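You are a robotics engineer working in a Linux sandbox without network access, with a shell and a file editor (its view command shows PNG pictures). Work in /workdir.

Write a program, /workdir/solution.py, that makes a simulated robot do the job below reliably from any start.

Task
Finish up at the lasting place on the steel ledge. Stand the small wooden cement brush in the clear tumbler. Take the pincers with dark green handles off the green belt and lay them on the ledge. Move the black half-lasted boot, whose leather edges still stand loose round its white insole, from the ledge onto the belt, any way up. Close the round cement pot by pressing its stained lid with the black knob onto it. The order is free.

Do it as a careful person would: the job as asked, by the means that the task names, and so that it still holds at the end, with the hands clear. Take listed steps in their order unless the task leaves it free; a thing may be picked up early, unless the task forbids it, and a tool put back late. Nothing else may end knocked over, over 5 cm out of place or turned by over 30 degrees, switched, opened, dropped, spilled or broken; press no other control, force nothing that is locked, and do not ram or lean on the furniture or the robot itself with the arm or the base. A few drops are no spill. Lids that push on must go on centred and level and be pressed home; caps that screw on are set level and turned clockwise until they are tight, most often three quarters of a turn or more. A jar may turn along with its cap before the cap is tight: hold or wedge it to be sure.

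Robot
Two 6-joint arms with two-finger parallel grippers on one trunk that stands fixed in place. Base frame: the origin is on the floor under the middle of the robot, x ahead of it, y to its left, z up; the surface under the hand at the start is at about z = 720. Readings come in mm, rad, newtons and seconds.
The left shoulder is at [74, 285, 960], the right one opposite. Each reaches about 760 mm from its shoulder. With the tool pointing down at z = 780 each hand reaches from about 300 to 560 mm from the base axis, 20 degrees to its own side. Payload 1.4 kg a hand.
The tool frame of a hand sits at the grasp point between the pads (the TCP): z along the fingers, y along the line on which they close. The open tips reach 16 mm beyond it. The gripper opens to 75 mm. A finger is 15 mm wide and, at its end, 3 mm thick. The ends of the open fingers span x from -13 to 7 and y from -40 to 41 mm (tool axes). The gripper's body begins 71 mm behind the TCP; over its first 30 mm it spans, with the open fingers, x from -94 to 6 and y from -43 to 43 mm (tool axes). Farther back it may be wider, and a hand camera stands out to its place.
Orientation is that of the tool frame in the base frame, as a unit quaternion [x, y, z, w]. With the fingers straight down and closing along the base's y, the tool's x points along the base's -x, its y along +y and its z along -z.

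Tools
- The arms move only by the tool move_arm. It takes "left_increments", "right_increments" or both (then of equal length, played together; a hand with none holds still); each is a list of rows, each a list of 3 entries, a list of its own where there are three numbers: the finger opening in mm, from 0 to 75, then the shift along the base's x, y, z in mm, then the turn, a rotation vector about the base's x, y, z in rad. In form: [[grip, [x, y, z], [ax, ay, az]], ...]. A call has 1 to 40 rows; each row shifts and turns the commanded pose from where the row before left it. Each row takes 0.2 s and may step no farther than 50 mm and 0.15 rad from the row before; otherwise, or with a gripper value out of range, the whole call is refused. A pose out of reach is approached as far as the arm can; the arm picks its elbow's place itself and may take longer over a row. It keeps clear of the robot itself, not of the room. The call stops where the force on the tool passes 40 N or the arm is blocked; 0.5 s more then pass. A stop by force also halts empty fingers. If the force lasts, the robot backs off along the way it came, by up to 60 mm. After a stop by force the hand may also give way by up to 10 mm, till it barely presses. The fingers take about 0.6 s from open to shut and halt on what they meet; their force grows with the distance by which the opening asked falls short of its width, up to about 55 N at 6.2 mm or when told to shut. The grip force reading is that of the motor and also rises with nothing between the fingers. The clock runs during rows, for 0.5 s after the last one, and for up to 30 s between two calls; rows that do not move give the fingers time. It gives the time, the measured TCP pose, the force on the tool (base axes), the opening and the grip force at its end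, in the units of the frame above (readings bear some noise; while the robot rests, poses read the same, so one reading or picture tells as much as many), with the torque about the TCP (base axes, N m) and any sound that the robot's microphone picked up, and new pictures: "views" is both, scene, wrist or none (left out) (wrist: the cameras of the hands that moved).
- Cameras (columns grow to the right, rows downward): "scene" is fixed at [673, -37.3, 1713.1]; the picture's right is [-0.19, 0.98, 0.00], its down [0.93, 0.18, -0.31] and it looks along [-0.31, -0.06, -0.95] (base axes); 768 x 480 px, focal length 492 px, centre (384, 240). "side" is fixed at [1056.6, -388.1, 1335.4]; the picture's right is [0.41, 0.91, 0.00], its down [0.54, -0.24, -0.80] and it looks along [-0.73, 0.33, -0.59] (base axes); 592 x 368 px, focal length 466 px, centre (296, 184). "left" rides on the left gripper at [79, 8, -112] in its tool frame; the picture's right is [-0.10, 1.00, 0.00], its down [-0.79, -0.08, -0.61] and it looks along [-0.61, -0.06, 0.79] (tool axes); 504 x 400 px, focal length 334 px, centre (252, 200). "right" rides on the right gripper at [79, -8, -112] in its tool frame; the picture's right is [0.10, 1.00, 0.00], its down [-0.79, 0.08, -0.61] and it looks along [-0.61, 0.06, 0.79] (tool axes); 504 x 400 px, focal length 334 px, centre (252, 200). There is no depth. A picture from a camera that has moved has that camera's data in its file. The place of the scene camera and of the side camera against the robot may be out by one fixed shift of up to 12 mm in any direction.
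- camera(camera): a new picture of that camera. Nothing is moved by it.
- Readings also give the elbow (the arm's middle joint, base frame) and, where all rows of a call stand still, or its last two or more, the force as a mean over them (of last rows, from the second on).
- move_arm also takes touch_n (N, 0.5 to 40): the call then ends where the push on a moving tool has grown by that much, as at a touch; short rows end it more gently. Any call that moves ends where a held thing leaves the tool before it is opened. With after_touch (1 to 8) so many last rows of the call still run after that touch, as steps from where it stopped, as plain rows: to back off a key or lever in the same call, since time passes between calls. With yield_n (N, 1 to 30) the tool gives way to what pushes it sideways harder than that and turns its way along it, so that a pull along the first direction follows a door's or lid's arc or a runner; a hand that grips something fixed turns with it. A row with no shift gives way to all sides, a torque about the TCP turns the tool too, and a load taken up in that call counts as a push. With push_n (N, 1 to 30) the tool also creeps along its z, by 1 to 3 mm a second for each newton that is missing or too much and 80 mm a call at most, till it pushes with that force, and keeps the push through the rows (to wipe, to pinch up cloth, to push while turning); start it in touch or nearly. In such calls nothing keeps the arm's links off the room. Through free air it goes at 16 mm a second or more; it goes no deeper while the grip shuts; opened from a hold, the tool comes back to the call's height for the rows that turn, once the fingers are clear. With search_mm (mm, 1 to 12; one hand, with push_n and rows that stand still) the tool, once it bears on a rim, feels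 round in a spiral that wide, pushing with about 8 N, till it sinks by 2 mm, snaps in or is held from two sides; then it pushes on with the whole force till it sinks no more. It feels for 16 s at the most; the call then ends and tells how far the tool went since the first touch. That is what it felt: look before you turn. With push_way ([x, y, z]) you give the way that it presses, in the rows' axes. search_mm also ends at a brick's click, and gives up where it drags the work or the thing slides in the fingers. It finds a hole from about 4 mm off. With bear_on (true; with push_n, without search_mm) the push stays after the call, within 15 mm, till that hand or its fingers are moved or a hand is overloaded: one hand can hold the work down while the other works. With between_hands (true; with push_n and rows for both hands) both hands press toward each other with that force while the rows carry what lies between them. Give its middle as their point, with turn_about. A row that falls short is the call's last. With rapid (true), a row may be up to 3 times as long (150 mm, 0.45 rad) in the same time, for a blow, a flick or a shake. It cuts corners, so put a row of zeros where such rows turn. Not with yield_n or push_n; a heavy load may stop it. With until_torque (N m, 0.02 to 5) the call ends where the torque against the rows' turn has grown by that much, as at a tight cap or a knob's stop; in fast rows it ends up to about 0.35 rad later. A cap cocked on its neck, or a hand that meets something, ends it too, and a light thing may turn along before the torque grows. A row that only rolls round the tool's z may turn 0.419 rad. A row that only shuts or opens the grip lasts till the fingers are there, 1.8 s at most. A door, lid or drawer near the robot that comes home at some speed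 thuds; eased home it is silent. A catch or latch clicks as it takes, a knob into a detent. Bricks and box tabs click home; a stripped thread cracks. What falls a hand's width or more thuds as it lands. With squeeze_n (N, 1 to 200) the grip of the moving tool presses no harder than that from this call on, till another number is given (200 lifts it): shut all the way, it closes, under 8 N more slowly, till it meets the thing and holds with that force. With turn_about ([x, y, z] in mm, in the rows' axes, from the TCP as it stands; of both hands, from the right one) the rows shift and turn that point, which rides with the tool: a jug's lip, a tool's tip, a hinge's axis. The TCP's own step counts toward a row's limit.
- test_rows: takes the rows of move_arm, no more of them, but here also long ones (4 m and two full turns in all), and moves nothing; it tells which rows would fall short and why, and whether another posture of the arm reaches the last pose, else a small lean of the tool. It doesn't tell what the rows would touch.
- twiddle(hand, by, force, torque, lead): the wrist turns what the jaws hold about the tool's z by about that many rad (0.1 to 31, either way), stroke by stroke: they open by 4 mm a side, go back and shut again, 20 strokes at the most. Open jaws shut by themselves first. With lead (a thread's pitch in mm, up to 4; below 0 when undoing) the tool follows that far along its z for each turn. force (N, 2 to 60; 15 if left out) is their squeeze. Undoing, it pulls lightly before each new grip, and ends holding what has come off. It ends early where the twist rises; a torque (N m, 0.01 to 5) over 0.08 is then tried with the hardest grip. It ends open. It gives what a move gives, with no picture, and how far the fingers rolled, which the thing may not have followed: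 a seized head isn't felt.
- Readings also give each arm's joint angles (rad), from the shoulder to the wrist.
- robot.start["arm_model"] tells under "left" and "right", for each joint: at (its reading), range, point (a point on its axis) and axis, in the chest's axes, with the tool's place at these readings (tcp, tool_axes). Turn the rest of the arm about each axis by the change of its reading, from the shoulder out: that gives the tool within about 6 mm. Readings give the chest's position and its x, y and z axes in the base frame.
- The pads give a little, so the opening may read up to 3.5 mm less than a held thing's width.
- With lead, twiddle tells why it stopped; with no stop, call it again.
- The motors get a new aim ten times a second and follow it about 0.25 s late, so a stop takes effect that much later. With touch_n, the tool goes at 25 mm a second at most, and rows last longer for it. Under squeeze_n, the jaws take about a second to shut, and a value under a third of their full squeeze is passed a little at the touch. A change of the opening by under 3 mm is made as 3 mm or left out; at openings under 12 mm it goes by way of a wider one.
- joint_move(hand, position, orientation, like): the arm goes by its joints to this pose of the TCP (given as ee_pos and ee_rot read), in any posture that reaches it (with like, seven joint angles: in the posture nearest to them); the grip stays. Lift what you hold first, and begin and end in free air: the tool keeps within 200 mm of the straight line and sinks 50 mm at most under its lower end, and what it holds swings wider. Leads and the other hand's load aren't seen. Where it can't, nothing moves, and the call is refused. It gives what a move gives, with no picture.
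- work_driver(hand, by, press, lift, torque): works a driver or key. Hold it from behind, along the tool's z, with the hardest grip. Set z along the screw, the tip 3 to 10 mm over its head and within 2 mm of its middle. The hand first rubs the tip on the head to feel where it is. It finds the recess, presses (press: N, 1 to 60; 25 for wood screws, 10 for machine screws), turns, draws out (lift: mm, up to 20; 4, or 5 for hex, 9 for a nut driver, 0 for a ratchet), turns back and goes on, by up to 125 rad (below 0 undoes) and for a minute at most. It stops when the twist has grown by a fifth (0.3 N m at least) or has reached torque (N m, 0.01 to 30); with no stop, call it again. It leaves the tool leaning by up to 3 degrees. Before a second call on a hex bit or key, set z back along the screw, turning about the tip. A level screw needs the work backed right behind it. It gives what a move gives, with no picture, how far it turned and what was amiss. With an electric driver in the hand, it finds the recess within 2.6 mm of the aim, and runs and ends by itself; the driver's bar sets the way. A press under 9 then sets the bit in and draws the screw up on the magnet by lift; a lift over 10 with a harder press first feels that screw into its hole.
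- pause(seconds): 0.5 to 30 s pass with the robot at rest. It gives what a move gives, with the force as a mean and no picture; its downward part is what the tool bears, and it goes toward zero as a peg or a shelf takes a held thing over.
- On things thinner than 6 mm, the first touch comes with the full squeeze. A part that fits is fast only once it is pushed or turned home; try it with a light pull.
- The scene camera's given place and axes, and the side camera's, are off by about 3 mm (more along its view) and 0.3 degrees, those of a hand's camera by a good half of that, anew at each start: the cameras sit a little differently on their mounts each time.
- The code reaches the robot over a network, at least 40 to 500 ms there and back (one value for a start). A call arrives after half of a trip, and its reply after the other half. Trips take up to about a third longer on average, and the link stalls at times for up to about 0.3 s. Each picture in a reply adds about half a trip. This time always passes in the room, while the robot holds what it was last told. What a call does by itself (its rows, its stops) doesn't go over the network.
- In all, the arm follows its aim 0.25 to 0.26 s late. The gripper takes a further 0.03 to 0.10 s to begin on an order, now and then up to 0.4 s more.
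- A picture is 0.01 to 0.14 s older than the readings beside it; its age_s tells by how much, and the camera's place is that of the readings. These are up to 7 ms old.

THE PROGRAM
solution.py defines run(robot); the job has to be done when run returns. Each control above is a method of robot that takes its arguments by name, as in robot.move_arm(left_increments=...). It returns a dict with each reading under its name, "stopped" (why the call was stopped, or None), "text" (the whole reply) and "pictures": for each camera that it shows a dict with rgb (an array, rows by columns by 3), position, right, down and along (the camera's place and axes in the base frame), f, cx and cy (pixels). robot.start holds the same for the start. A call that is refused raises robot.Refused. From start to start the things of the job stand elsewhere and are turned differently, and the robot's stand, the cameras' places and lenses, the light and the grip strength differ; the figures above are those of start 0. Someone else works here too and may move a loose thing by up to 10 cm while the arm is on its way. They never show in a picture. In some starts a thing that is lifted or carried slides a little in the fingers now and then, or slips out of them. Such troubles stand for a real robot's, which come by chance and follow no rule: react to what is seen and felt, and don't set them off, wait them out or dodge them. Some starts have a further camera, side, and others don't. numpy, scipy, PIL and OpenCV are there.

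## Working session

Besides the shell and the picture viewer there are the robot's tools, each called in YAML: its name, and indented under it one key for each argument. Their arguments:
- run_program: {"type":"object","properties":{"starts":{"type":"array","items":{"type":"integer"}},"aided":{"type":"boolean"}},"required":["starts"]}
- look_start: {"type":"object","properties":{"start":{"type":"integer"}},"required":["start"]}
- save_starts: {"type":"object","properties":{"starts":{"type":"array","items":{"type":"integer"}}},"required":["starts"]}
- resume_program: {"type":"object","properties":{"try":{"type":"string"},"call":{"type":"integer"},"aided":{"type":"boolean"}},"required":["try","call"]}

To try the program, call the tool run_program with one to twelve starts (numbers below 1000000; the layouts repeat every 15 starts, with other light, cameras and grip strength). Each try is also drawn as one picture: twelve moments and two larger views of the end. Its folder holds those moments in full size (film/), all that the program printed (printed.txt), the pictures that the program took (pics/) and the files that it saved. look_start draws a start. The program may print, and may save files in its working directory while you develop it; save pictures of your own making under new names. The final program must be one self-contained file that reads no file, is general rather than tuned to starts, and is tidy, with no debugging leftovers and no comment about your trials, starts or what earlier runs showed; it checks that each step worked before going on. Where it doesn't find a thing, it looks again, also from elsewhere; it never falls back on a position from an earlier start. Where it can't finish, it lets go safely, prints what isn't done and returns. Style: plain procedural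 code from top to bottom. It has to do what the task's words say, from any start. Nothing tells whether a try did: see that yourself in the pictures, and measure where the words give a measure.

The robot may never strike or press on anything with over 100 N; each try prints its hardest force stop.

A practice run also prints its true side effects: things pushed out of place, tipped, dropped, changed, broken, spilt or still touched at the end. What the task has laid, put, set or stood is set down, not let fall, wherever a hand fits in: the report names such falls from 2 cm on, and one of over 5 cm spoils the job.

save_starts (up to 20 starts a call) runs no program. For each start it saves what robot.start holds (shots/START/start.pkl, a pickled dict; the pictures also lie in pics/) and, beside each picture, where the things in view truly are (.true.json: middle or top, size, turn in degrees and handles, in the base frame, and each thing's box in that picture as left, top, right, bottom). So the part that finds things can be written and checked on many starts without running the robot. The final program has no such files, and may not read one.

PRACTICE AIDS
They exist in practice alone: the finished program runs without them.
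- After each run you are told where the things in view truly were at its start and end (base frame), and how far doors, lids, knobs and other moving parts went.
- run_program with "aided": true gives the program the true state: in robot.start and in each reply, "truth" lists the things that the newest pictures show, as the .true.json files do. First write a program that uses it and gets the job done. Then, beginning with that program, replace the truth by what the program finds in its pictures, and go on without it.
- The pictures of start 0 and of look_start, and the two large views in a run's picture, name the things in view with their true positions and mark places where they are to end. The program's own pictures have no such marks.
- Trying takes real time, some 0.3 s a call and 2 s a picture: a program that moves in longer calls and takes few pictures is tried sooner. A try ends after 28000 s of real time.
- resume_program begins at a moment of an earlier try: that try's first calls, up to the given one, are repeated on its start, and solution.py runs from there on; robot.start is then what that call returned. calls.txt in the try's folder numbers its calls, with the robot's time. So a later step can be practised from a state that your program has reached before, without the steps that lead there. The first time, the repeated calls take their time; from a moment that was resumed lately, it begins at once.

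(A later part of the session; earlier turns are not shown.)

```bash
cd /workdir/dev; cat p3_see.py
```

```text
# ---------------------------------------------------------------- finding things

def find_ledge_edge(view):
    """The line x = a * y + b on which the ledge meets the belt, as (a, b)."""
    grid = (250.0, -500.0, 1.0, 350, 800)
    green = cv2.blur(flatten(view, greenness(view), grid, LEDGE_Z), (25, 3))
    rise = green[8:] - green[:-8] - 2 * np.maximum.accumulate(green[:-8] > 0.7)
    x, y = grid[0] + 4 + rise.argmax(0), grid[1] + np.arange(grid[4])
    keep = np.abs(x - np.median(x)) < 25
    for bound in (8, 3, 3):
        edge = np.polyfit(y[keep], x[keep], 1)
        keep = np.abs(x - np.polyval(edge, y)) < bound
    return edge


def past_edge(edge, points):
    """How far points lie out on the belt; below 0 on the ledge."""
    return points[..., 0] - np.polyval(edge, points[..., 1])


def floor_at(edge, points):
    return np.where(past_edge(edge, points) > 0, BELT_Z, LEDGE_Z)


def evidence(view, edge):
    """Picture-sized maps, from 1 (is such stuff) to -1 (is not); 0 where the picture cannot tell."""
    if "evidence" not in view:
        rgb, green = blur(view["rgb"], 0.6) + 6, greenness(view)
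        rays = pixel_rays(view)
        across = past_edge(edge, view["at"] + rays * (LEDGE_Z - view["at"][2]) / np.minimum(rays[..., 2:], -0.1))
        belt, ledge = view["clear"] & (across > 4), view["clear"] & (across < -4) & (across > 6 - LEDGE_WIDTH)
        light, warmth, bare = rgb[..., 1], np.log(rgb[..., 0] / rgb[..., 2]), green > 0.8
        level, cast = (np.median(light[bare]), np.median(warmth[bare]) + 0.62) if bare.sum() > 200 else (100.0, 0.0)
        tint = np.log(light ** 2 / rgb[..., 0] / rgb[..., 2]) / 2
        shine, steel_tint = (np.median(light[ledge]), np.median(tint[ledge])) if ledge.any() else (level, 0.0)
        span = int(30 * view["f"] / (view["at"][2] - LEDGE_Z))
        foreign = np.clip((0.85 - green) / 0.45, 0, 1)
        limit = np.where(belt, 0.85 * level, np.clip(0.55 * shine, 0.5 * level, 0.9 * level))
        black = np.clip(3.5 - 3 * light / limit, 0, 1) * foreign
        handle = np.where(belt, foreign, np.clip((tint - steel_tint - 0.04) / 0.05, 0, 1))
        solid = np.where(belt, foreign, np.maximum(black, handle))
        bulk = cv2.morphologyEx(np.float32(black), cv2.MORPH_CLOSE, np.ones((span * 3 // 4,) * 2, np.uint8))
        wood = np.clip((warmth - cast + 0.05) / 0.35, 0, 1) * (rgb[..., 0] > 0.6 * level)
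        streak = np.clip(cv2.morphologyEx(warmth, cv2.MORPH_TOPHAT, np.ones((span, span), np.uint8)) / 0.15 - 0.5, 0, 1)
        bench = belt | ledge
        view["evidence"] = {"steel": (2 * foreign - 1) * belt,
                            "handle": (2 * handle - 1) * (belt + 2.0 * ledge),  # on the ledge, the steel does not show
                            "black": (2 * black - 1) * view["clear"], "bulk": (2 * bulk - 1) * bench,
                            "brown": (2 * wood - 1) * view["clear"], "wood": (2 * wood - 1) * bench,
                            "stick": streak * (wood > 0.25),
                            "clutter": -solid * bench, "strange": np.maximum(solid, wood) * bench}
    return view["evidence"]


def draw_shape(shape, yaw, cell):
    """Masks of a shape's kinds of stuff, and of the strip round it, on a grid centred on its origin."""
    half = int((max(np.linalg.norm(points, axis=1).max() for _, _, points in shape) + 16) / cell)
    masks = {}
    for stuff, width, points in shape:
        mask = masks.setdefault(stuff, np.zeros((6 * half + 3,) * 2, np.uint8))
        corners = np.int32(np.round((np.array(points) @ about_z(yaw)[:2, :2].T)[:, ::-1] * 3 / cell + 3 * half + 1))
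        if width:
            cv2.polylines(mask, [corners], False, 1, int(round(3 * width / cell)))
        else:
            cv2.fillPoly(mask, [corners], 1)
    gap = cv2.distanceTransform(1 - np.max(list(masks.values()), 0), cv2.DIST_L2, 3) * cell / 3
    masks["clutter"] = (gap > 4) & (gap < 10)
    return {stuff: cv2.resize(np.float32(mask), (2 * half + 1,) * 2, interpolation=cv2.INTER_AREA)
            for stuff, mask in masks.items()}


def match_shape(view, edge, shape, near, radius, yaws, cell):
    """The best fit of a shape within radius of a point and at its height: (score, place, yaw, share in sight)."""
    slack, maps, best = int(radius / cell), None, (-np.inf,)
    for yaw in yaws:
        masks = draw_shape(shape, yaw, cell)
        stencil = np.dstack(list(masks.values()))
        if maps is None:
            half = slack + len(stencil) // 2
            grid = (near[0] - half * cell, near[1] - half * cell, cell, 2 * half + 1, 2 * half + 1)
            maps = np.dstack([flatten(view, evidence(view, edge)[stuff], grid, near[2]) for stuff in masks])
        stencil /= stencil[..., :-1].sum()
        _, score, _, (column, row) = cv2.minMaxLoc(cv2.matchTemplate(maps, stencil, cv2.TM_CCORR))
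        if score > best[0]:
            seen = (stencil * (maps[row:row + len(stencil), column:column + len(stencil)] != 0))[..., :-1].sum()
            best = (score, near + cell * np.array([row - slack, column - slack, 0]), yaw, seen)
    return best


def find_flat(view, edge, name, near, radius, yaw=0.0, swing=np.pi, shapes=None):
    """Find the brush, the pincers or the boot where it lies: roughly with every other of its shapes, then finely."""
    near, shapes = np.array([near[0], near[1], floor_at(edge, near) + PLACE_HEIGHT[name]]), shapes or SHAPES[name]
    yaws = yaw + np.linspace(-swing, swing, 2 * int(swing / 0.09) + 1)
    fits = [(*match_shape(view, edge, shapes[i], near, radius, yaws, 3.0), i) for i in range(0, len(shapes), 2)]
    _, at, yaw, _, best = max(fits, key=lambda fit: fit[0])
    at[2] = floor_at(edge, at) + PLACE_HEIGHT[name]
    yaws = np.unique(yaw + np.linspace(-1, 1, 9) * min(swing, 0.06))
    fits = [(*match_shape(view, edge, shape, at, 7, yaws, 1.0), shape) for shape in shapes[max(best - 1, 0):best + 2]]
    score, at, yaw, seen, shape = max(fits, key=lambda fit: fit[0])
    return {"score": score, "seen": seen, "at": at, "yaw": wrap(yaw), "shape": shape}


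def sample(image, pixels):
    return cv2.remap(np.float32(image), np.float32(pixels), None, cv2.INTER_LINEAR)


def find_toe(view, boot, radius):
    """Find the boot from close by: its toe is dark within a sharp outline, which no shadow is."""
    steps = np.linspace(0, len(TOE) - 1, 33)
    rim = np.array([np.interp(steps, range(len(TOE)), values) for values in (*np.transpose(TOE), [8] * len(TOE))]).T
    outward = np.cross(np.gradient(rim, axis=0), UP)
    outward /= np.linalg.norm(outward, axis=1, keepdims=True)
    places = boot["at"] + grid_points((-radius, -radius, 1.0, 2 * radius + 1, 2 * radius + 1), 0).reshape(-1, 3)
    light = np.log(blur(view["rgb"][..., 1], 0.8) + 15)
    inner, outer = (sample(light, project(view, places[:, None] + (rim + side * outward) @ about_z(boot["yaw"]).T))
                    for side in (-3, 3))
    scores = np.tanh((outer - inner) / 0.6).mean(1) - 0.15
    return {"score": scores.max(), "seen": 1.0, "at": places[scores.argmax()], "yaw": boot["yaw"]}


def circle(count):
    angles = np.arange(count) * 2 * np.pi / count
    return np.c_[np.cos(angles), np.sin(angles), np.zeros(count)]


def ring_normals(view, centre, spokes, radius):
    """Pixels of a ring, and its outward normals in the picture."""
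    pixels = project(view, centre + radius * spokes)
    along = np.roll(pixels, -1, 0) - np.roll(pixels, 1, 0)
    normals = along[:, ::-1] * [1, -1] / (np.linalg.norm(along, axis=1, keepdims=True) + 1e-9)
    return pixels, normals * np.sign(np.sum(normals * (pixels - pixels.mean(0))))


def find_round(view, edge, name, near, radius, z, admit=None):
    """Find the level ring of the lid, the pot or the tumbler at the height z, by its edge and what it encloses."""
    size, cell = RING_RADIUS[name], 1.5
    slack, half = int(radius / cell), int(size / cell) + 3
    grid = (near[0] - (slack + half) * cell, near[1] - (slack + half) * cell, cell, *[2 * (slack + half) + 1] * 2)
    seen = cv2.erode(np.uint8(flatten(view, view["clear"], grid, z) > 0.99), np.ones((5, 5), np.uint8))
    slope_x, slope_y = np.gradient(flatten(view, np.log(blur(view["rgb"], view["soften"]) + 25), grid, z), axis=(0, 1))
    grain = np.dstack([(slope_x ** 2 - slope_y ** 2).mean(2), 2 * (slope_x * slope_y).mean(2)])
    grain = blur(grain, 0.7) * (seen / (blur((slope_x ** 2 + slope_y ** 2).mean(2), 0.7) + 0.001))[..., None]
    x, y = np.mgrid[-half:half + 1, -half:half + 1] * cell
    distance, angle = np.hypot(x, y), np.arctan2(y, x)
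    ring, inside = np.exp(-((distance - size) / 1.2) ** 2), (distance < size - 6) / np.sum(distance < size - 6)
    stencil = np.dstack([np.cos(2 * angle), np.sin(2 * angle)]) * (ring / ring.sum())[..., None]
    scores = cv2.matchTemplate(np.float32(grain), np.float32(stencil), cv2.TM_CCORR)
    for stuff, (least, most) in ENCLOSED[name].items():
        stuff_map, seen_map = flatten(view, evidence(view, edge)[stuff] > 0, grid, z), np.float32(seen)
        share = [cv2.matchTemplate(image, np.float32(inside), cv2.TM_CCORR) for image in (stuff_map * seen, seen_map)]
        share = share[0] / (share[1] + 0.01)
        scores -= np.clip(3 * np.maximum(least - share, share - most), 0, 0.5)
    if name == "lid":
        knob, collar = distance < 9, (distance > 15) & (distance < 26)
        light = np.log(flatten(view, view["rgb"][..., 0], grid, z + KNOB_HEIGHT) + 15)
        darker = cv2.matchTemplate(light, np.float32(collar / collar.sum() - knob / knob.sum()), cv2.TM_CCORR)
        scores += np.clip(darker - 0.4, -0.4, 0.1)
    places = grid_points(grid, z)[half:-half, half:-half]
    if admit:
        scores[~admit(places)] = -1
    best = np.unravel_index(scores.argmax(), scores.shape)
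    seen = sample(view["clear"], [project(view, places[best] + size * circle(60))]).mean()
    return {"score": scores[best], "seen": seen, "at": places[best], "yaw": 0.0}


def fit_ring(view, centre, axes, edges, free):
    """Refine a ring's pose. edges: (radius, 1 where brighter outside or 0 for any edge); free: x y z and two leans."""
    spokes, free = circle(120), np.array(free, bool)

    def pose(values):
        change = np.zeros(5)
        change[free] = values
        return centre + change[:3], turn([change[3] / 40, change[4] / 40, 0]) @ axes

    def weakness(values):
        middle, rot = pose(values)
        total = 0.0
        for radius, sign in edges:
            pixels, normals = ring_normals(view, middle, spokes @ rot.T, radius)
            step = (sample(image, [pixels + normals]) - sample(image, [pixels - normals]))[0]
            strength = step.mean(1) if sign else np.sqrt((step ** 2).mean(1))
            total -= np.mean(np.tanh(strength / 0.35) * sample(clear, [pixels])[0])
        return total

    clear = cv2.erode(np.uint8(view["clear"]), np.ones((7, 7), np.uint8), borderValue=0)
    image, sight = np.log(blur(view["rgb"], 1.2) + 25), (centre - view["at"]) / (centre - view["at"])[2]
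    shifts = np.arange(-4.5, 4.6, 1.5)
    guesses = product(shifts, shifts, shifts if free[2] else [0])
    values = min((np.r_[[x, y, 0] + z * sight, 0, 0][free] for x, y, z in guesses), key=weakness)
    for sigma in (1.5, 0.8):
        image = np.log(blur(view["rgb"], sigma) + 25)
        simplex = values + sigma * 0.5 * np.vstack([np.zeros(len(values)), np.eye(len(values))])
        fit = minimize(weakness, values, method="Nelder-Mead",
                       options={"initial_simplex": simplex, "xatol": 0.03, "fatol": 1e-4})
        values = fit.x
    return (*pose(values), -fit.fun)


def find_standing_brush(view, edge, tumbler):
    """The brush leaning from the tumbler's bottom through its mouth: how well it shows, and where its top is."""
    feet = np.vstack([radius * circle(count) for radius, count in ((0, 1), (10, 6), (19, 12), (28, 18))])
    rests = np.vstack([32 * circle(40), 22 * circle(24), 11 * circle(12)]) + [0, 0, TUMBLER_RIM_Z - TUMBLER_FLOOR_Z]
    axes = (rests[None] - feet[:, None]).reshape(-1, 3)
    axes /= np.linalg.norm(axes, axis=1, keepdims=True)
    feet = np.repeat(feet, len(rests), 0) + [*tumbler[:2], TUMBLER_FLOOR_Z]
    pixels = project(view, feet[:, None] + np.r_[8:26:4, 54:168:4][:, None] * axes[:, None])
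    wood, seen = sample(evidence(view, edge)["stick"], pixels), sample(view["clear"], pixels)
    scores = (wood * seen).sum(1) / np.maximum(seen.sum(1), 12)
    best = scores.argmax()
    return {"score": scores[best], "at": feet[best] + 170 * axes[best]}
```

```bash
cd /workdir/dev; cat p5_task.py; cat off.py; cat t22.py
```

```text
# ---------------------------------------------------------------- getting ready

PARKED = {"left": (np.array([170.0, 560.0, 980.0]), attitude(1.1)),
          "right": (np.array([200.0, -560.0, 980.0]), attitude(-1.0))}
# Poses from which the hand's camera sees much of the belt, with the arm in many postures.
CALIBRATION_POSES = [((450, -320, 920), (0, 0.25)), ((430, -260, 890), (0.1, 0.3, 0, 0.3)),
                     ((580, -300, 890), (0, 0.75)), ((590, -330, 880), (0, 0.8, 0, 1.4)),
                     ((540, -330, 850), (0, 0.45, 0, 1.2)), ((530, -330, 890), (0, 0.02)),
                     ((350, -370, 890), (-0.1, 0.25)), ((520, -60, 900), (0.6, 0.8, 0, -1.4)),
                     ((400, -100, 900), (0.6, 0.25, 0, -1.0)), ((420, -330, 930), (0, 0.1)),
                     ((560, -200, 930), (0.2, 0.2))]


def look(robot, arm):
    take_readings(arm, robot.pause(seconds=0.5))
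    return hand_view(robot, arm)


def look_from(robot, arm, pose, heights):
    """The hand's view from a pose, or from wherever the hand got to on its way there."""
    try:
        travel(robot, arm, *pose, heights)
    except Trouble as trouble:
        print("Trouble in going for a look: %s" % trouble)
    return look(robot, arm)


def get_ready(robot, site):
    """Park both arms, find the ledge, and learn where the right hand truly is from the belt's grain."""
    arm, unknown = site["arm"], np.full(MAP_GRID[3:], 870, np.float32)
    for each in (make_arm(robot.start, "left"), arm):
        travel(robot, each, *PARKED[each["hand"]], unknown)
    scene = scene_view(robot, 3)
    site["edge"], site["chart"] = find_ledge_edge(scene), belt_grain(scene)
    take_stock(site, scene)
    heights = height_map(site, margin=30) + 25
    for point, angles in CALIBRATION_POSES * 2:
        pose = (np.array(point, float), attitude(*angles))
        if len(arm["sightings"]) < 9 and feasible(arm, [pose], heights, 75):
            sight_belt(arm, look_from(robot, arm, pose, heights), site["chart"])
    if len(arm["sightings"]) < 3:
        raise Trouble("the hand's camera cannot be matched to the belt")


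def park(robot, site):
    """Take the arm out of the scene camera's way; from a cramped place it first rises."""
    arm = site["arm"]
    for _ in range(4):
        try:
            travel(robot, arm, *PARKED["right"], height_map(site))
        except Trouble:
            if not arm["adrift"]:
                nudge(robot, arm, 50 * UP, 4, may_stop=True)
        if arm["adrift"] or np.linalg.norm(arm["aim"][0] - arm["read"][0]) > 20:
            reset_command(robot, arm)
        if np.linalg.norm(where(arm)[0] - PARKED["right"][0]) < 60:
            break


# ---------------------------------------------------------------- taking stock

NAMES = ("pot", "lid", "tumbler", "brush", "pincers", "boot")


def on_ledge(site, points, margin):
    across = past_edge(site["edge"], points)
    return (across < -margin) & (across > margin - LEDGE_WIDTH)


def lies_on_ledge(site, thing):
    return on_ledge(site, outline(thing), 0).all()


def bench_places(site, across, along):
    return np.array([(np.polyval(site["edge"], y) + x, y, 0.0) for x, y in product(across, along)])


def find_boot_on_ledge(site, view):
    """Search the ledge stretch by stretch; a fit counts only as far as it lies on the ledge."""
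    fits = [find_flat(view, site["edge"], "boot", spot, LEDGE_WIDTH / 2)
            for spot in bench_places(site, [-LEDGE_WIDTH / 2], range(-450, 400, 200))]
    for fit in fits:
        fit["score"] *= on_ledge(site, outline(fit), -8).mean()
    return max(fits, key=lambda fit: fit["score"])


def recognise(site, view, things):
    """Add what a view shows, of the things not yet found, to things."""
    edge, last = site["edge"], site["last"]
    bench = np.array([np.polyval(edge, -150) + 90, -150.0, 0.0])

    def ring(name, z, admit):
        return find_round(view, edge, name, bench, 510, z, admit)

    def standing(places):
        return on_ledge(site, places, 20)

    def keep(name, found, least, **facts):
        if found["score"] > least:
            things.setdefault(name, dict(found, **facts))

    if "pot" not in things or "lid" not in things:
        pot = ring("pot", POT_RIM_Z, standing)
        loose = ring("lid", BELT_Z + LID_HEIGHT + 1, lambda places: past_edge(edge, places) > -LEDGE_WIDTH)
        capping = ring("lid", POT_RIM_Z + LID_HEIGHT - LID_SINK / 2, standing)
        if capping["score"] > loose["score"] - 0.1 and pot["score"] < 0.5 and "pot" not in things:
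            keep("lid", capping, 0.35, radius=46, top=815.0, on_pot=True)
            keep("pot", capping, 0.35, radius=42, top=POT_RIM_Z, at=at_height(capping["at"][None], POT_RIM_Z)[0])
        else:
            keep("lid", loose, 0.45, radius=46, top=755.0, on_pot=False)
            keep("pot", pot, 0.45, radius=42, top=POT_RIM_Z)
    if "tumbler" not in things:
        pot_at = things["pot"]["at"] if "pot" in things else np.zeros(3)
        found = ring("tumbler", TUMBLER_RIM_Z,
                     lambda places: standing(places) & (np.linalg.norm((places - pot_at)[..., :2], axis=-1) > 75))
        keep("tumbler", found, 0.42, radius=40, top=TUMBLER_RIM_Z)
    if "brush" not in things and "tumbler" in things:
        found = find_standing_brush(view, edge, things["tumbler"]["at"])
        keep("brush", found, 0.55, radius=55, top=905.0, yaw=0.0, at=(found["at"] + things["tumbler"]["at"]) / 2)
    if "brush" not in things:
        keep("brush", find_flat(view, edge, "brush", bench, 440), 0.22, top=730.0)
    if "pincers" not in things and "pincers" in last:
        found = find_flat(view, edge, "pincers", last["pincers"]["at"], 40, last["pincers"]["yaw"], 0.6)
        keep("pincers", found, 0.5, top=739.0)
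    if "pincers" not in things:
        keep("pincers", find_flat(view, edge, "pincers", bench, 420), 0.42, top=739.0)
    if "boot" not in things and "boot" in last:  # there are other boots on the belt, so it is followed
        keep("boot", find_flat(view, edge, "boot", last["boot"]["at"], 135), 0.45, top=803.0)
    if "boot" not in things:
        keep("boot", find_boot_on_ledge(site, view), 0.45, top=803.0)


def take_stock(site, scene):
    site["things"] = {}
    recognise(site, scene, site["things"])
    site["strangers"] = map_strangers(scene, site["edge"], site["things"])
    site["last"].update(site["things"])


def hover_pose(arm, point, heights, height):
    """A pose from which the hand's camera looks down on a point."""
    for margin, out, back in product((0.25, 0.1), np.arange(0.0, 1.0, 0.1), (height, height + 60)):
        rot = attitude(bearing_of(arm, point), out)
        pose = (point - back * rot[:, 2], rot)
        if feasible(arm, [pose], heights + 20, 75, margin):
            return pose
    return None


def survey(robot, site):
    """With the arm out of the way, find all things; look for missing ones with the hand's camera."""
    arm = site["arm"]
    park(robot, site)
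    scene = scene_view(robot, 2)
    take_stock(site, scene)
    spots = [site["last"][name]["at"] for name in NAMES if name in site["last"] and name not in site["things"]]
    spots += [[np.polyval(site["edge"], y) + x, y, LEDGE_Z] for x, y in product((-130, 40, 190), (-450, -270, -90, 90))]
    for spot in spots:
        if len(site["things"]) == len(NAMES):
            break
        heights = np.maximum(height_map(site), 815)
        pose = hover_pose(arm, np.array([spot[0], spot[1], 770.0]), heights, 160)
        if pose:
            recognise(site, look_from(robot, arm, pose, heights), site["things"])
    site["strangers"] = map_strangers(scene, site["edge"], site["things"])
    site["last"].update(site["things"])


def check_place(site, view, name, slack):
    """Refine a thing's place from a close view; it must lie within slack of where it was."""
    thing, least = site["things"][name], 0.2 if name == "pincers" else 0.35
    if name == "boot":
        found = find_toe(view, thing, slack + 10)
    elif "shape" in thing:
        found = find_flat(view, site["edge"], name, thing["at"], slack + 25, thing["yaw"], 0.1, [thing["shape"]])
    else:
        found = find_round(view, site["edge"], name, thing["at"], slack + 15, thing["at"][2])
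    shift = np.linalg.norm((found["at"] - thing["at"])[:2])
    if name in ("brush", "pincers"):  # a slanting view tells little about the distance along it
        sight = (thing["at"] - view["at"]) / (view["at"] - thing["at"])[2] * [1, 1, 0]
        slant = np.linalg.norm(sight) + 1e-6
        found["at"] -= np.clip(slant - 0.6, 0, 1) * sight * ((found["at"] - thing["at"]) @ sight) / slant ** 2
        shift = max(shift - 20, np.linalg.norm((found["at"] - thing["at"])[:2]))
    probe('check %s %s %.2f/%.2f' % (name, (found["at"] - thing["at"])[:2], found["score"], found["seen"]), None, site, None)
    if found["score"] < least * max(found["seen"], 0.12) or shift > slack:
        raise Trouble("the %s cannot be seen where expected" % name)
    if name == "pot":
        found["at"] = fit_ring(view, found["at"], np.eye(3), POT_EDGES, [1, 1, 1, 0, 0])[0]
    if name == "lid":
        found["at"] = fit_ring(view, found["at"], np.eye(3), LID_EDGES, [1, 1, 1] + [thing["on_pot"]] * 2)[0]
    thing.update(at=found["at"], yaw=found["yaw"])
    return thing


def look_at(robot, site, name):
    """Refine a thing's place from where the hand is; far out on the belt, the hand's own place too."""
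    arm = site["arm"]
    view = look(robot, arm)
    if name == "pincers":
        sight_belt(arm, view, site["chart"])
    check_place(site, place_view(view, arm), name, 42 if name == "pot" else 28)


def inspect(robot, site, name):
    """Confirm a thing's place from above."""
    arm, thing, heights = site["arm"], site["things"][name], height_map(site)
    pose = hover_pose(arm, thing["at"], heights, 100)
    if not pose:
        raise Trouble("the %s cannot be looked at" % name)
    travel(robot, arm, *pose, heights)
    look_at(robot, site, name)


# ---------------------------------------------------------------- picking up and setting down

PAD = np.array([-5.0, 0.0, 9.0])


def grasps(point, opening, twists, outs, sides, floor=None, margin=0.1):
    """Ways to take a point (in the thing's frame), the most upright first; with floor, the tips reach down to it."""
    tips = np.array([(x, y * (opening / 2 + 3), 16) for x in (-8, 3) for y in (1, -1)])
    ways = []
    for twist, out, side in product(twists, outs, sides):
        rot = about_z(twist) @ turn([side, 0, 0]) @ attitude(0, out)
        tcp = np.array(point, float) - rot @ PAD
        if floor is not None:
            tcp[2] = floor - (tips @ rot.T)[:, 2].min()
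        skew = abs(wrap(2 * (twist - twists[0])) / 2)
        ways.append({"tcp": tcp, "rot": rot, "opening": opening, "touch": floor is not None, "margin": margin,
                     "cost": abs(out - outs[0]) + 2.5 * abs(side) + 1.5 * skew})
    return sorted(ways, key=lambda way: way["cost"])


def grasp_pose(thing, way, back=0.0, up=0.0):
    """The tool's pose for a grasp, drawn back along the fingers or raised."""
    spin = about_z(thing["yaw"])
    return thing["at"] + spin @ (way["tcp"] - back * way["rot"][:, 2]) + up * UP, spin @ way["rot"]


def graspable(site, at, yaw, way, back, heights, margin=0.1):
    """Whether a thing lying at a place could be taken in this way, coming from back along the fingers."""
    poses = [grasp_pose({"at": at, "yaw": yaw}, way, distance) for distance in (0, back)]
    return feasible(site["arm"], poses, heights, way["opening"], margin)


def usable(site, name, ways, rise):
    """Those ways to grasp a thing, and raise it, for which there is reach and room."""
    thing, heights = site["things"][name], height_map(site, name, 5)
    for way in ways:
        poses = [grasp_pose(thing, way, back, up) for back, up in ((0, 0), (STANDOFFS[name][0], 0), (0, rise))]
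        barred = any(np.abs(poses[0][1] - rot).max() < 0.04 for rot in site["barred"])
        if not barred and feasible(site["arm"], poses, heights, way["opening"], way["margin"]):
            yield way


def take_hold(robot, site, name, way):
    """From close above, go down round a thing and shut the fingers."""
    arm, thing = site["arm"], site["things"][name]
    go(robot, arm, *grasp_pose(thing, way, back=12), step=8, touch_n=20)
    settle(robot, arm, *grasp_pose(thing, way, back=12), within=2.5 if way["touch"] else 1.5, tries=3)
    p, rot = grasp_pose(thing, way)
    go(robot, arm, p, rot, step=4)
    if way["touch"]:
        touch_down(robot, arm, p[2])
    else:
        settle(robot, arm, p, rot, within=1.5, tries=2)
    probe('down %s' % (where(arm)[0] - p), robot, site, None)
    short = where(arm)[0][2] - p[2]
    if short > (site["touch"] + 6 if way["touch"] else 9):
        site["barred"].append(rot)
        site["touch"] += 2
        raise Trouble("the fingers do not get down round the %s" % name)
    if way["touch"]:
        site["touch"] = short
    grip(robot, arm, 0, 6)
    probe('shut %.1f' % arm["width"], None, site, None)


def pick(robot, site, name, way, widths):
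    """Come down on a thing, looking at it on the way, and take it; widths: what the fingers then should read."""
    arm, thing = site["arm"], site["things"][name]
    high, low = STANDOFFS[name]
    arm["grip"] = way["opening"]
    travel(robot, arm, *grasp_pose(thing, way, back=high), height_map(site))
    look_at(robot, site, name)
    go(robot, arm, *grasp_pose(thing, way, back=low))
    settle(robot, arm, *grasp_pose(thing, way, back=low), within=2.5, tries=2)
    check_place(site, look(robot, arm), name, 20)
    take_hold(robot, site, name, way)
    for shift in (7, 14):
        if name == "pincers" and 26 < arm["width"] < widths[0] + 3.5:  # on the bare shanks, short of the sleeves
            grip(robot, arm, way["opening"])
            take_hold(robot, site, name, dict(way, tcp=way["tcp"] - [shift, 0, 0]))
    p, rot = where(arm)
    arm["load"] = (at_height(outline(thing), thing["at"][2] - PLACE_HEIGHT[name]) - p) @ rot
    site["held"] = {"name": name, "thing": site["things"].pop(name), "way": way, "widths": widths, "pose": (p, rot)}
    check_grip(site)


def check_grip(site):
    held = site["held"]
    if not held["widths"][0] < site["arm"]["width"] < held["widths"][1]:
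        raise Trouble("the fingers do not hold the %s as they should" % held["name"])


def raise_load(robot, site, rise):
    """Lift what has just been taken; at the end of the arm's reach, slantwise."""
    arm, (p, rot) = site["arm"], site["held"]["pose"]
    goals = [p + rise * UP - inward * heading(arm["q"][0]) for inward in (0, 10, 25, -10)]
    goal = next((goal for goal in goals if line(arm, arm["q"], goal, rot, 7)), goals[0])
    go(robot, arm, goal, rot, step=7, keep_lead=False)
    settle(robot, arm, goal, rot, within=6, tries=2)
    check_grip(site)


def held_pose(site, at, yaw, up=0.0):
    """The tool's pose that brings the held thing to a place and yaw."""
    thing, (p, rot) = site["held"]["thing"], site["held"]["pose"]
    spin = about_z(yaw - thing["yaw"])
    return at + spin @ (p - thing["at"]) + up * UP, spin @ rot


def back_off(robot, arm, distance):
    """Draw the hand back along its fingers, as far of the distance as it can go."""
    p, rot = where(arm)
    for share, way in product((1.0, 0.6, 0.3), (-rot[:, 2], UP)):
        if line(arm, arm["q"], p + share * distance * way, rot, 12):
            go(robot, arm, p + share * distance * way, rot, step=12, keep_lead=False, may_stop=True)
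            return


def release(robot, site, opening, at=None, yaw=None):
    """Open the fingers and draw back; the thing is then taken to lie at the given place."""
    arm, held = site["arm"], site["held"]
    ease_off(robot, arm)
    grip(robot, arm, opening)
    site["held"], arm["load"] = None, np.zeros((0, 3))
    if at is not None:
        site["things"][held["name"]] = site["last"][held["name"]] = dict(held["thing"], at=at, yaw=yaw)
    back_off(robot, arm, STANDOFFS[held["name"]][0])


def set_down(robot, site, at, yaw):
    """From just above, lower the held thing till it rests at a place, and let go."""
    arm = site["arm"]
    go(robot, arm, *held_pose(site, at, yaw, 10), step=6)
    settle(robot, arm, *held_pose(site, at, yaw, 10), within=3, tries=2)
    if not bears(arm):
        go(robot, arm, *held_pose(site, at, yaw, -4), step=3, may_stop=True)
    site["fallen"].discard(site["held"]["name"])
    release(robot, site, min(site["held"]["way"]["opening"], arm["width"] + 24), at, yaw)


def free_places(site, name, middles, yaws, fits, heights):
    """Places and yaws at which a thing's footprint is free and fits(points) holds all over it."""
    local = outline(dict(site["things"][name], at=np.zeros(3), yaw=0.0))[::3]
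    local = np.vstack([local, local * 0.5])
    for yaw in yaws:
        points = middles[:, None] + local @ about_z(yaw).T
        good = np.all(fits(points) & (height_under(heights, points) <= LEDGE_Z), 1)
        for middle in middles[good]:
            yield np.array([*middle[:2], floor_at(site["edge"], middle) + PLACE_HEIGHT[name]]), yaw


def carry(robot, site, name, ways, widths, places, rise=45):
    """Move a thing to the best of the places, given as (cost, place, yaw), that goes with a grasp."""
    arm, thing, heights = site["arm"], site["things"][name], height_map(site, name)
    places = sorted(places, key=lambda place: place[0])
    for way in usable(site, name, ways, rise):
        p, rot = grasp_pose(thing, way)
        laden = dict(arm, width=widths[1], grip=0, load=(at_height(outline(thing), BELT_Z) - p) @ rot)
        start, options = reach(arm, p + rise * UP, rot), []
        for cost, at, yaw in places:
            poses = [grasp_pose({"at": at, "yaw": yaw}, way, *offset) for offset in ((0, rise), (0, 0), (60, 0))]
            if len(options) < 25 and feasible(arm, poses, heights, way["opening"], way["margin"]):
                options.append((cost + 1.5 * plan_travel(laden, start, reach(arm, *poses[0]), heights)[1], at, yaw))
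        cost, at, yaw = min(options, key=lambda option: option[0], default=(np.inf, None, None))
        if cost < np.inf:
            pick(robot, site, name, way, widths)
            raise_load(robot, site, rise)
            travel(robot, arm, *held_pose(site, at, yaw, rise), heights)
            check_grip(site)
            set_down(robot, site, at, yaw)
            return True
    return False


def put_back(robot, site):
    arm, held = site["arm"], site["held"]
    at, yaw = held["thing"]["at"], held["thing"]["yaw"]
    if np.linalg.norm(where(arm)[0] - held["pose"][0]) > 65:
        travel(robot, arm, *held_pose(site, at, yaw, 45), height_map(site))
    set_down(robot, site, at, yaw)


def let_go_safely(robot, site):
    """After trouble: put back what is still held, or else lower it where it is, and get the hand clear."""
    arm, held = site["arm"], site["held"]
    if held and arm["width"] > 3 and held["name"] != "boot":
        try:
            put_back(robot, site)
        except Trouble as trouble:
            print("Trouble in putting the %s back: %s" % (held["name"], trouble))
    if site["held"]:
        site["fallen"].add(held["name"])
        drop = where(arm)[0][2] - held["pose"][0][2] + 4
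        if arm["width"] > 3 and drop > 0:
            nudge(robot, arm, -drop * UP, int(drop / 4) + 1, may_stop=True, touch_n=15)
        release(robot, site, held["way"]["opening"])
    else:
        back_off(robot, arm, 50)
import pickle,time,json,sys,glob
from PIL import Image
import os
for _f in sorted(glob.glob('/workdir/dev/p[0-9]_*.py')): exec(compile(open(_f).read(),_f,'exec'))
np.set_printoptions(suppress=True,precision=1,linewidth=200)
def probe(*a): pass
def load(run): return pickle.load(open([f for f in (f'/workdir/runs/{run}/log.pkl',f'/workdir/runs/{run}/lite.pkl') if os.path.exists(f)][0],'rb'))
def save(ims,cols,name='/tmp/m0.png'):
    ims=[np.clip(i,0,255).astype(np.uint8) for i in ims];ims=[np.dstack([i]*3) if i.ndim==2 else i for i in ims]
    H=max(i.shape[0] for i in ims);W=max(i.shape[1] for i in ims);rows=-(-len(ims)//cols)
    o=np.zeros((rows*H,cols*W,3),np.uint8)
    for k,i in enumerate(ims): o[k//cols*H:k//cols*H+i.shape[0],k%cols*W:k%cols*W+i.shape[1]]=i
    Image.fromarray(o).save(name)
def replay(run,nscene=3,verbose=False):
    L=load(run)
    scs=[make_view(r['pictures']['scene']) for n,k,r in L[1:] if 'scene' in r['pictures']][:nscene]
    sc=dict(scs[0],rgb=np.mean([v['rgb'] for v in scs],0));chart=belt_grain(sc)
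    arm=make_arm(L[0][2],'right');views=[]
    for i,(n,k,r) in enumerate(L):
        if 'time' in r: take_readings(arm,r)
        if i and 'right' in r['pictures']:
            view=hand_view(type('R',(),{'camera':staticmethod(lambda camera:r)}),arm)
            f=sight_belt(arm,view,chart)
            view.update(ok=bool(f),i=i,q=arm['q'],width=arm['width']);views.append(view)
    for v in views:
        if not v['ok']: arm['q']=v['q'];place_view(v,arm)
    return L,sc,chart,arm,views
def data():
    D=pickle.load(open('/tmp/data.pkl','rb'))
    for d in D.values():
        for v in d['views']: v['rgb']=np.float32(v['rgb'])
    return D
def small(im,f): return cv2.resize(np.float32(im),None,fx=f,fy=f,interpolation=cv2.INTER_AREA)
def hv(L,i,arm):
    take_readings(arm,L[i-1][2]);r=L[i][2]
    v=hand_view(type('R',(),{'camera':staticmethod(lambda camera:r)}),arm);v['T']={t['name']:t for t in r.get('truth') or []};return v
def lsite(run,n=None):
    f=sorted(glob.glob(f'/workdir/runs/{run}/site*.pkl'),key=lambda s:int(s.split('site')[-1][:-4]))
    return pickle.load(open(f[n or 0],'rb'))
def sites(run):
    ns=sorted(int(s.split('site')[-1][:-4]) for s in glob.glob(f'/workdir/runs/{run}/site*.pkl'))
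    return [(n,pickle.load(open(f'/workdir/runs/{run}/site{n}.pkl','rb'))) for n in ns]
def scene_at(L,n,k=2):
    vs=[make_view(r['pictures']['scene']) for _,_,r in L[1:n+1] if 'scene' in r['pictures']][-k:]
    return dict(vs[0],rgb=np.mean([v['rgb'] for v in vs],0))
def picview(run,name):
    j=json.load(open(f'/workdir/runs/{run}/pics/{name}.json'));j['rgb']=np.array(Image.open(f'/workdir/runs/{run}/pics/{name}.png').convert('RGB'));return make_view(j)
def newsite():
    return {"arm": make_arm(pickle.load(open('/workdir/shots/0/start.pkl','rb')), "right"), "things": {}, "last": {}, "held": None, "barred": [],"fallen": set(), "touch": 3.0, "pressed": True, "pressings": 0}
from off import *
r='036_start212';v=picview(r,'336_scene');s=newsite();s['edge']=find_ledge_edge(v)
s['last']['boot']={'at':np.array([500,-250,756.])}
take_stock(s,v);print({k:(t['at'].round(),round(t['yaw'],2),round(float(t['score']),2)) for k,t in s['things'].items()})
pickle.dump(s,open('/workdir/dev/site212.pkl','wb'))
p=s['things']['pincers']
for nm,ways in (('sound',pincers_grasps()),('wide',pincers_grasps(0.7,0.1)),('narrow',narrow_grasps(p,0.2))):
    print(' ',nm,len(list(usable(s,'pincers',ways,45))),len(ways))
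g=(200.,-650.,1.5,400,500);im=flatten(v,v['rgb'],g,720.);im[...,0]+=70*(height_under(height_map(s,'pincers',5),grid_points(g,0))>721)
save([im,picview(r,'255_right')['rgb'],picview(r,'280_right')['rgb']],3)
```

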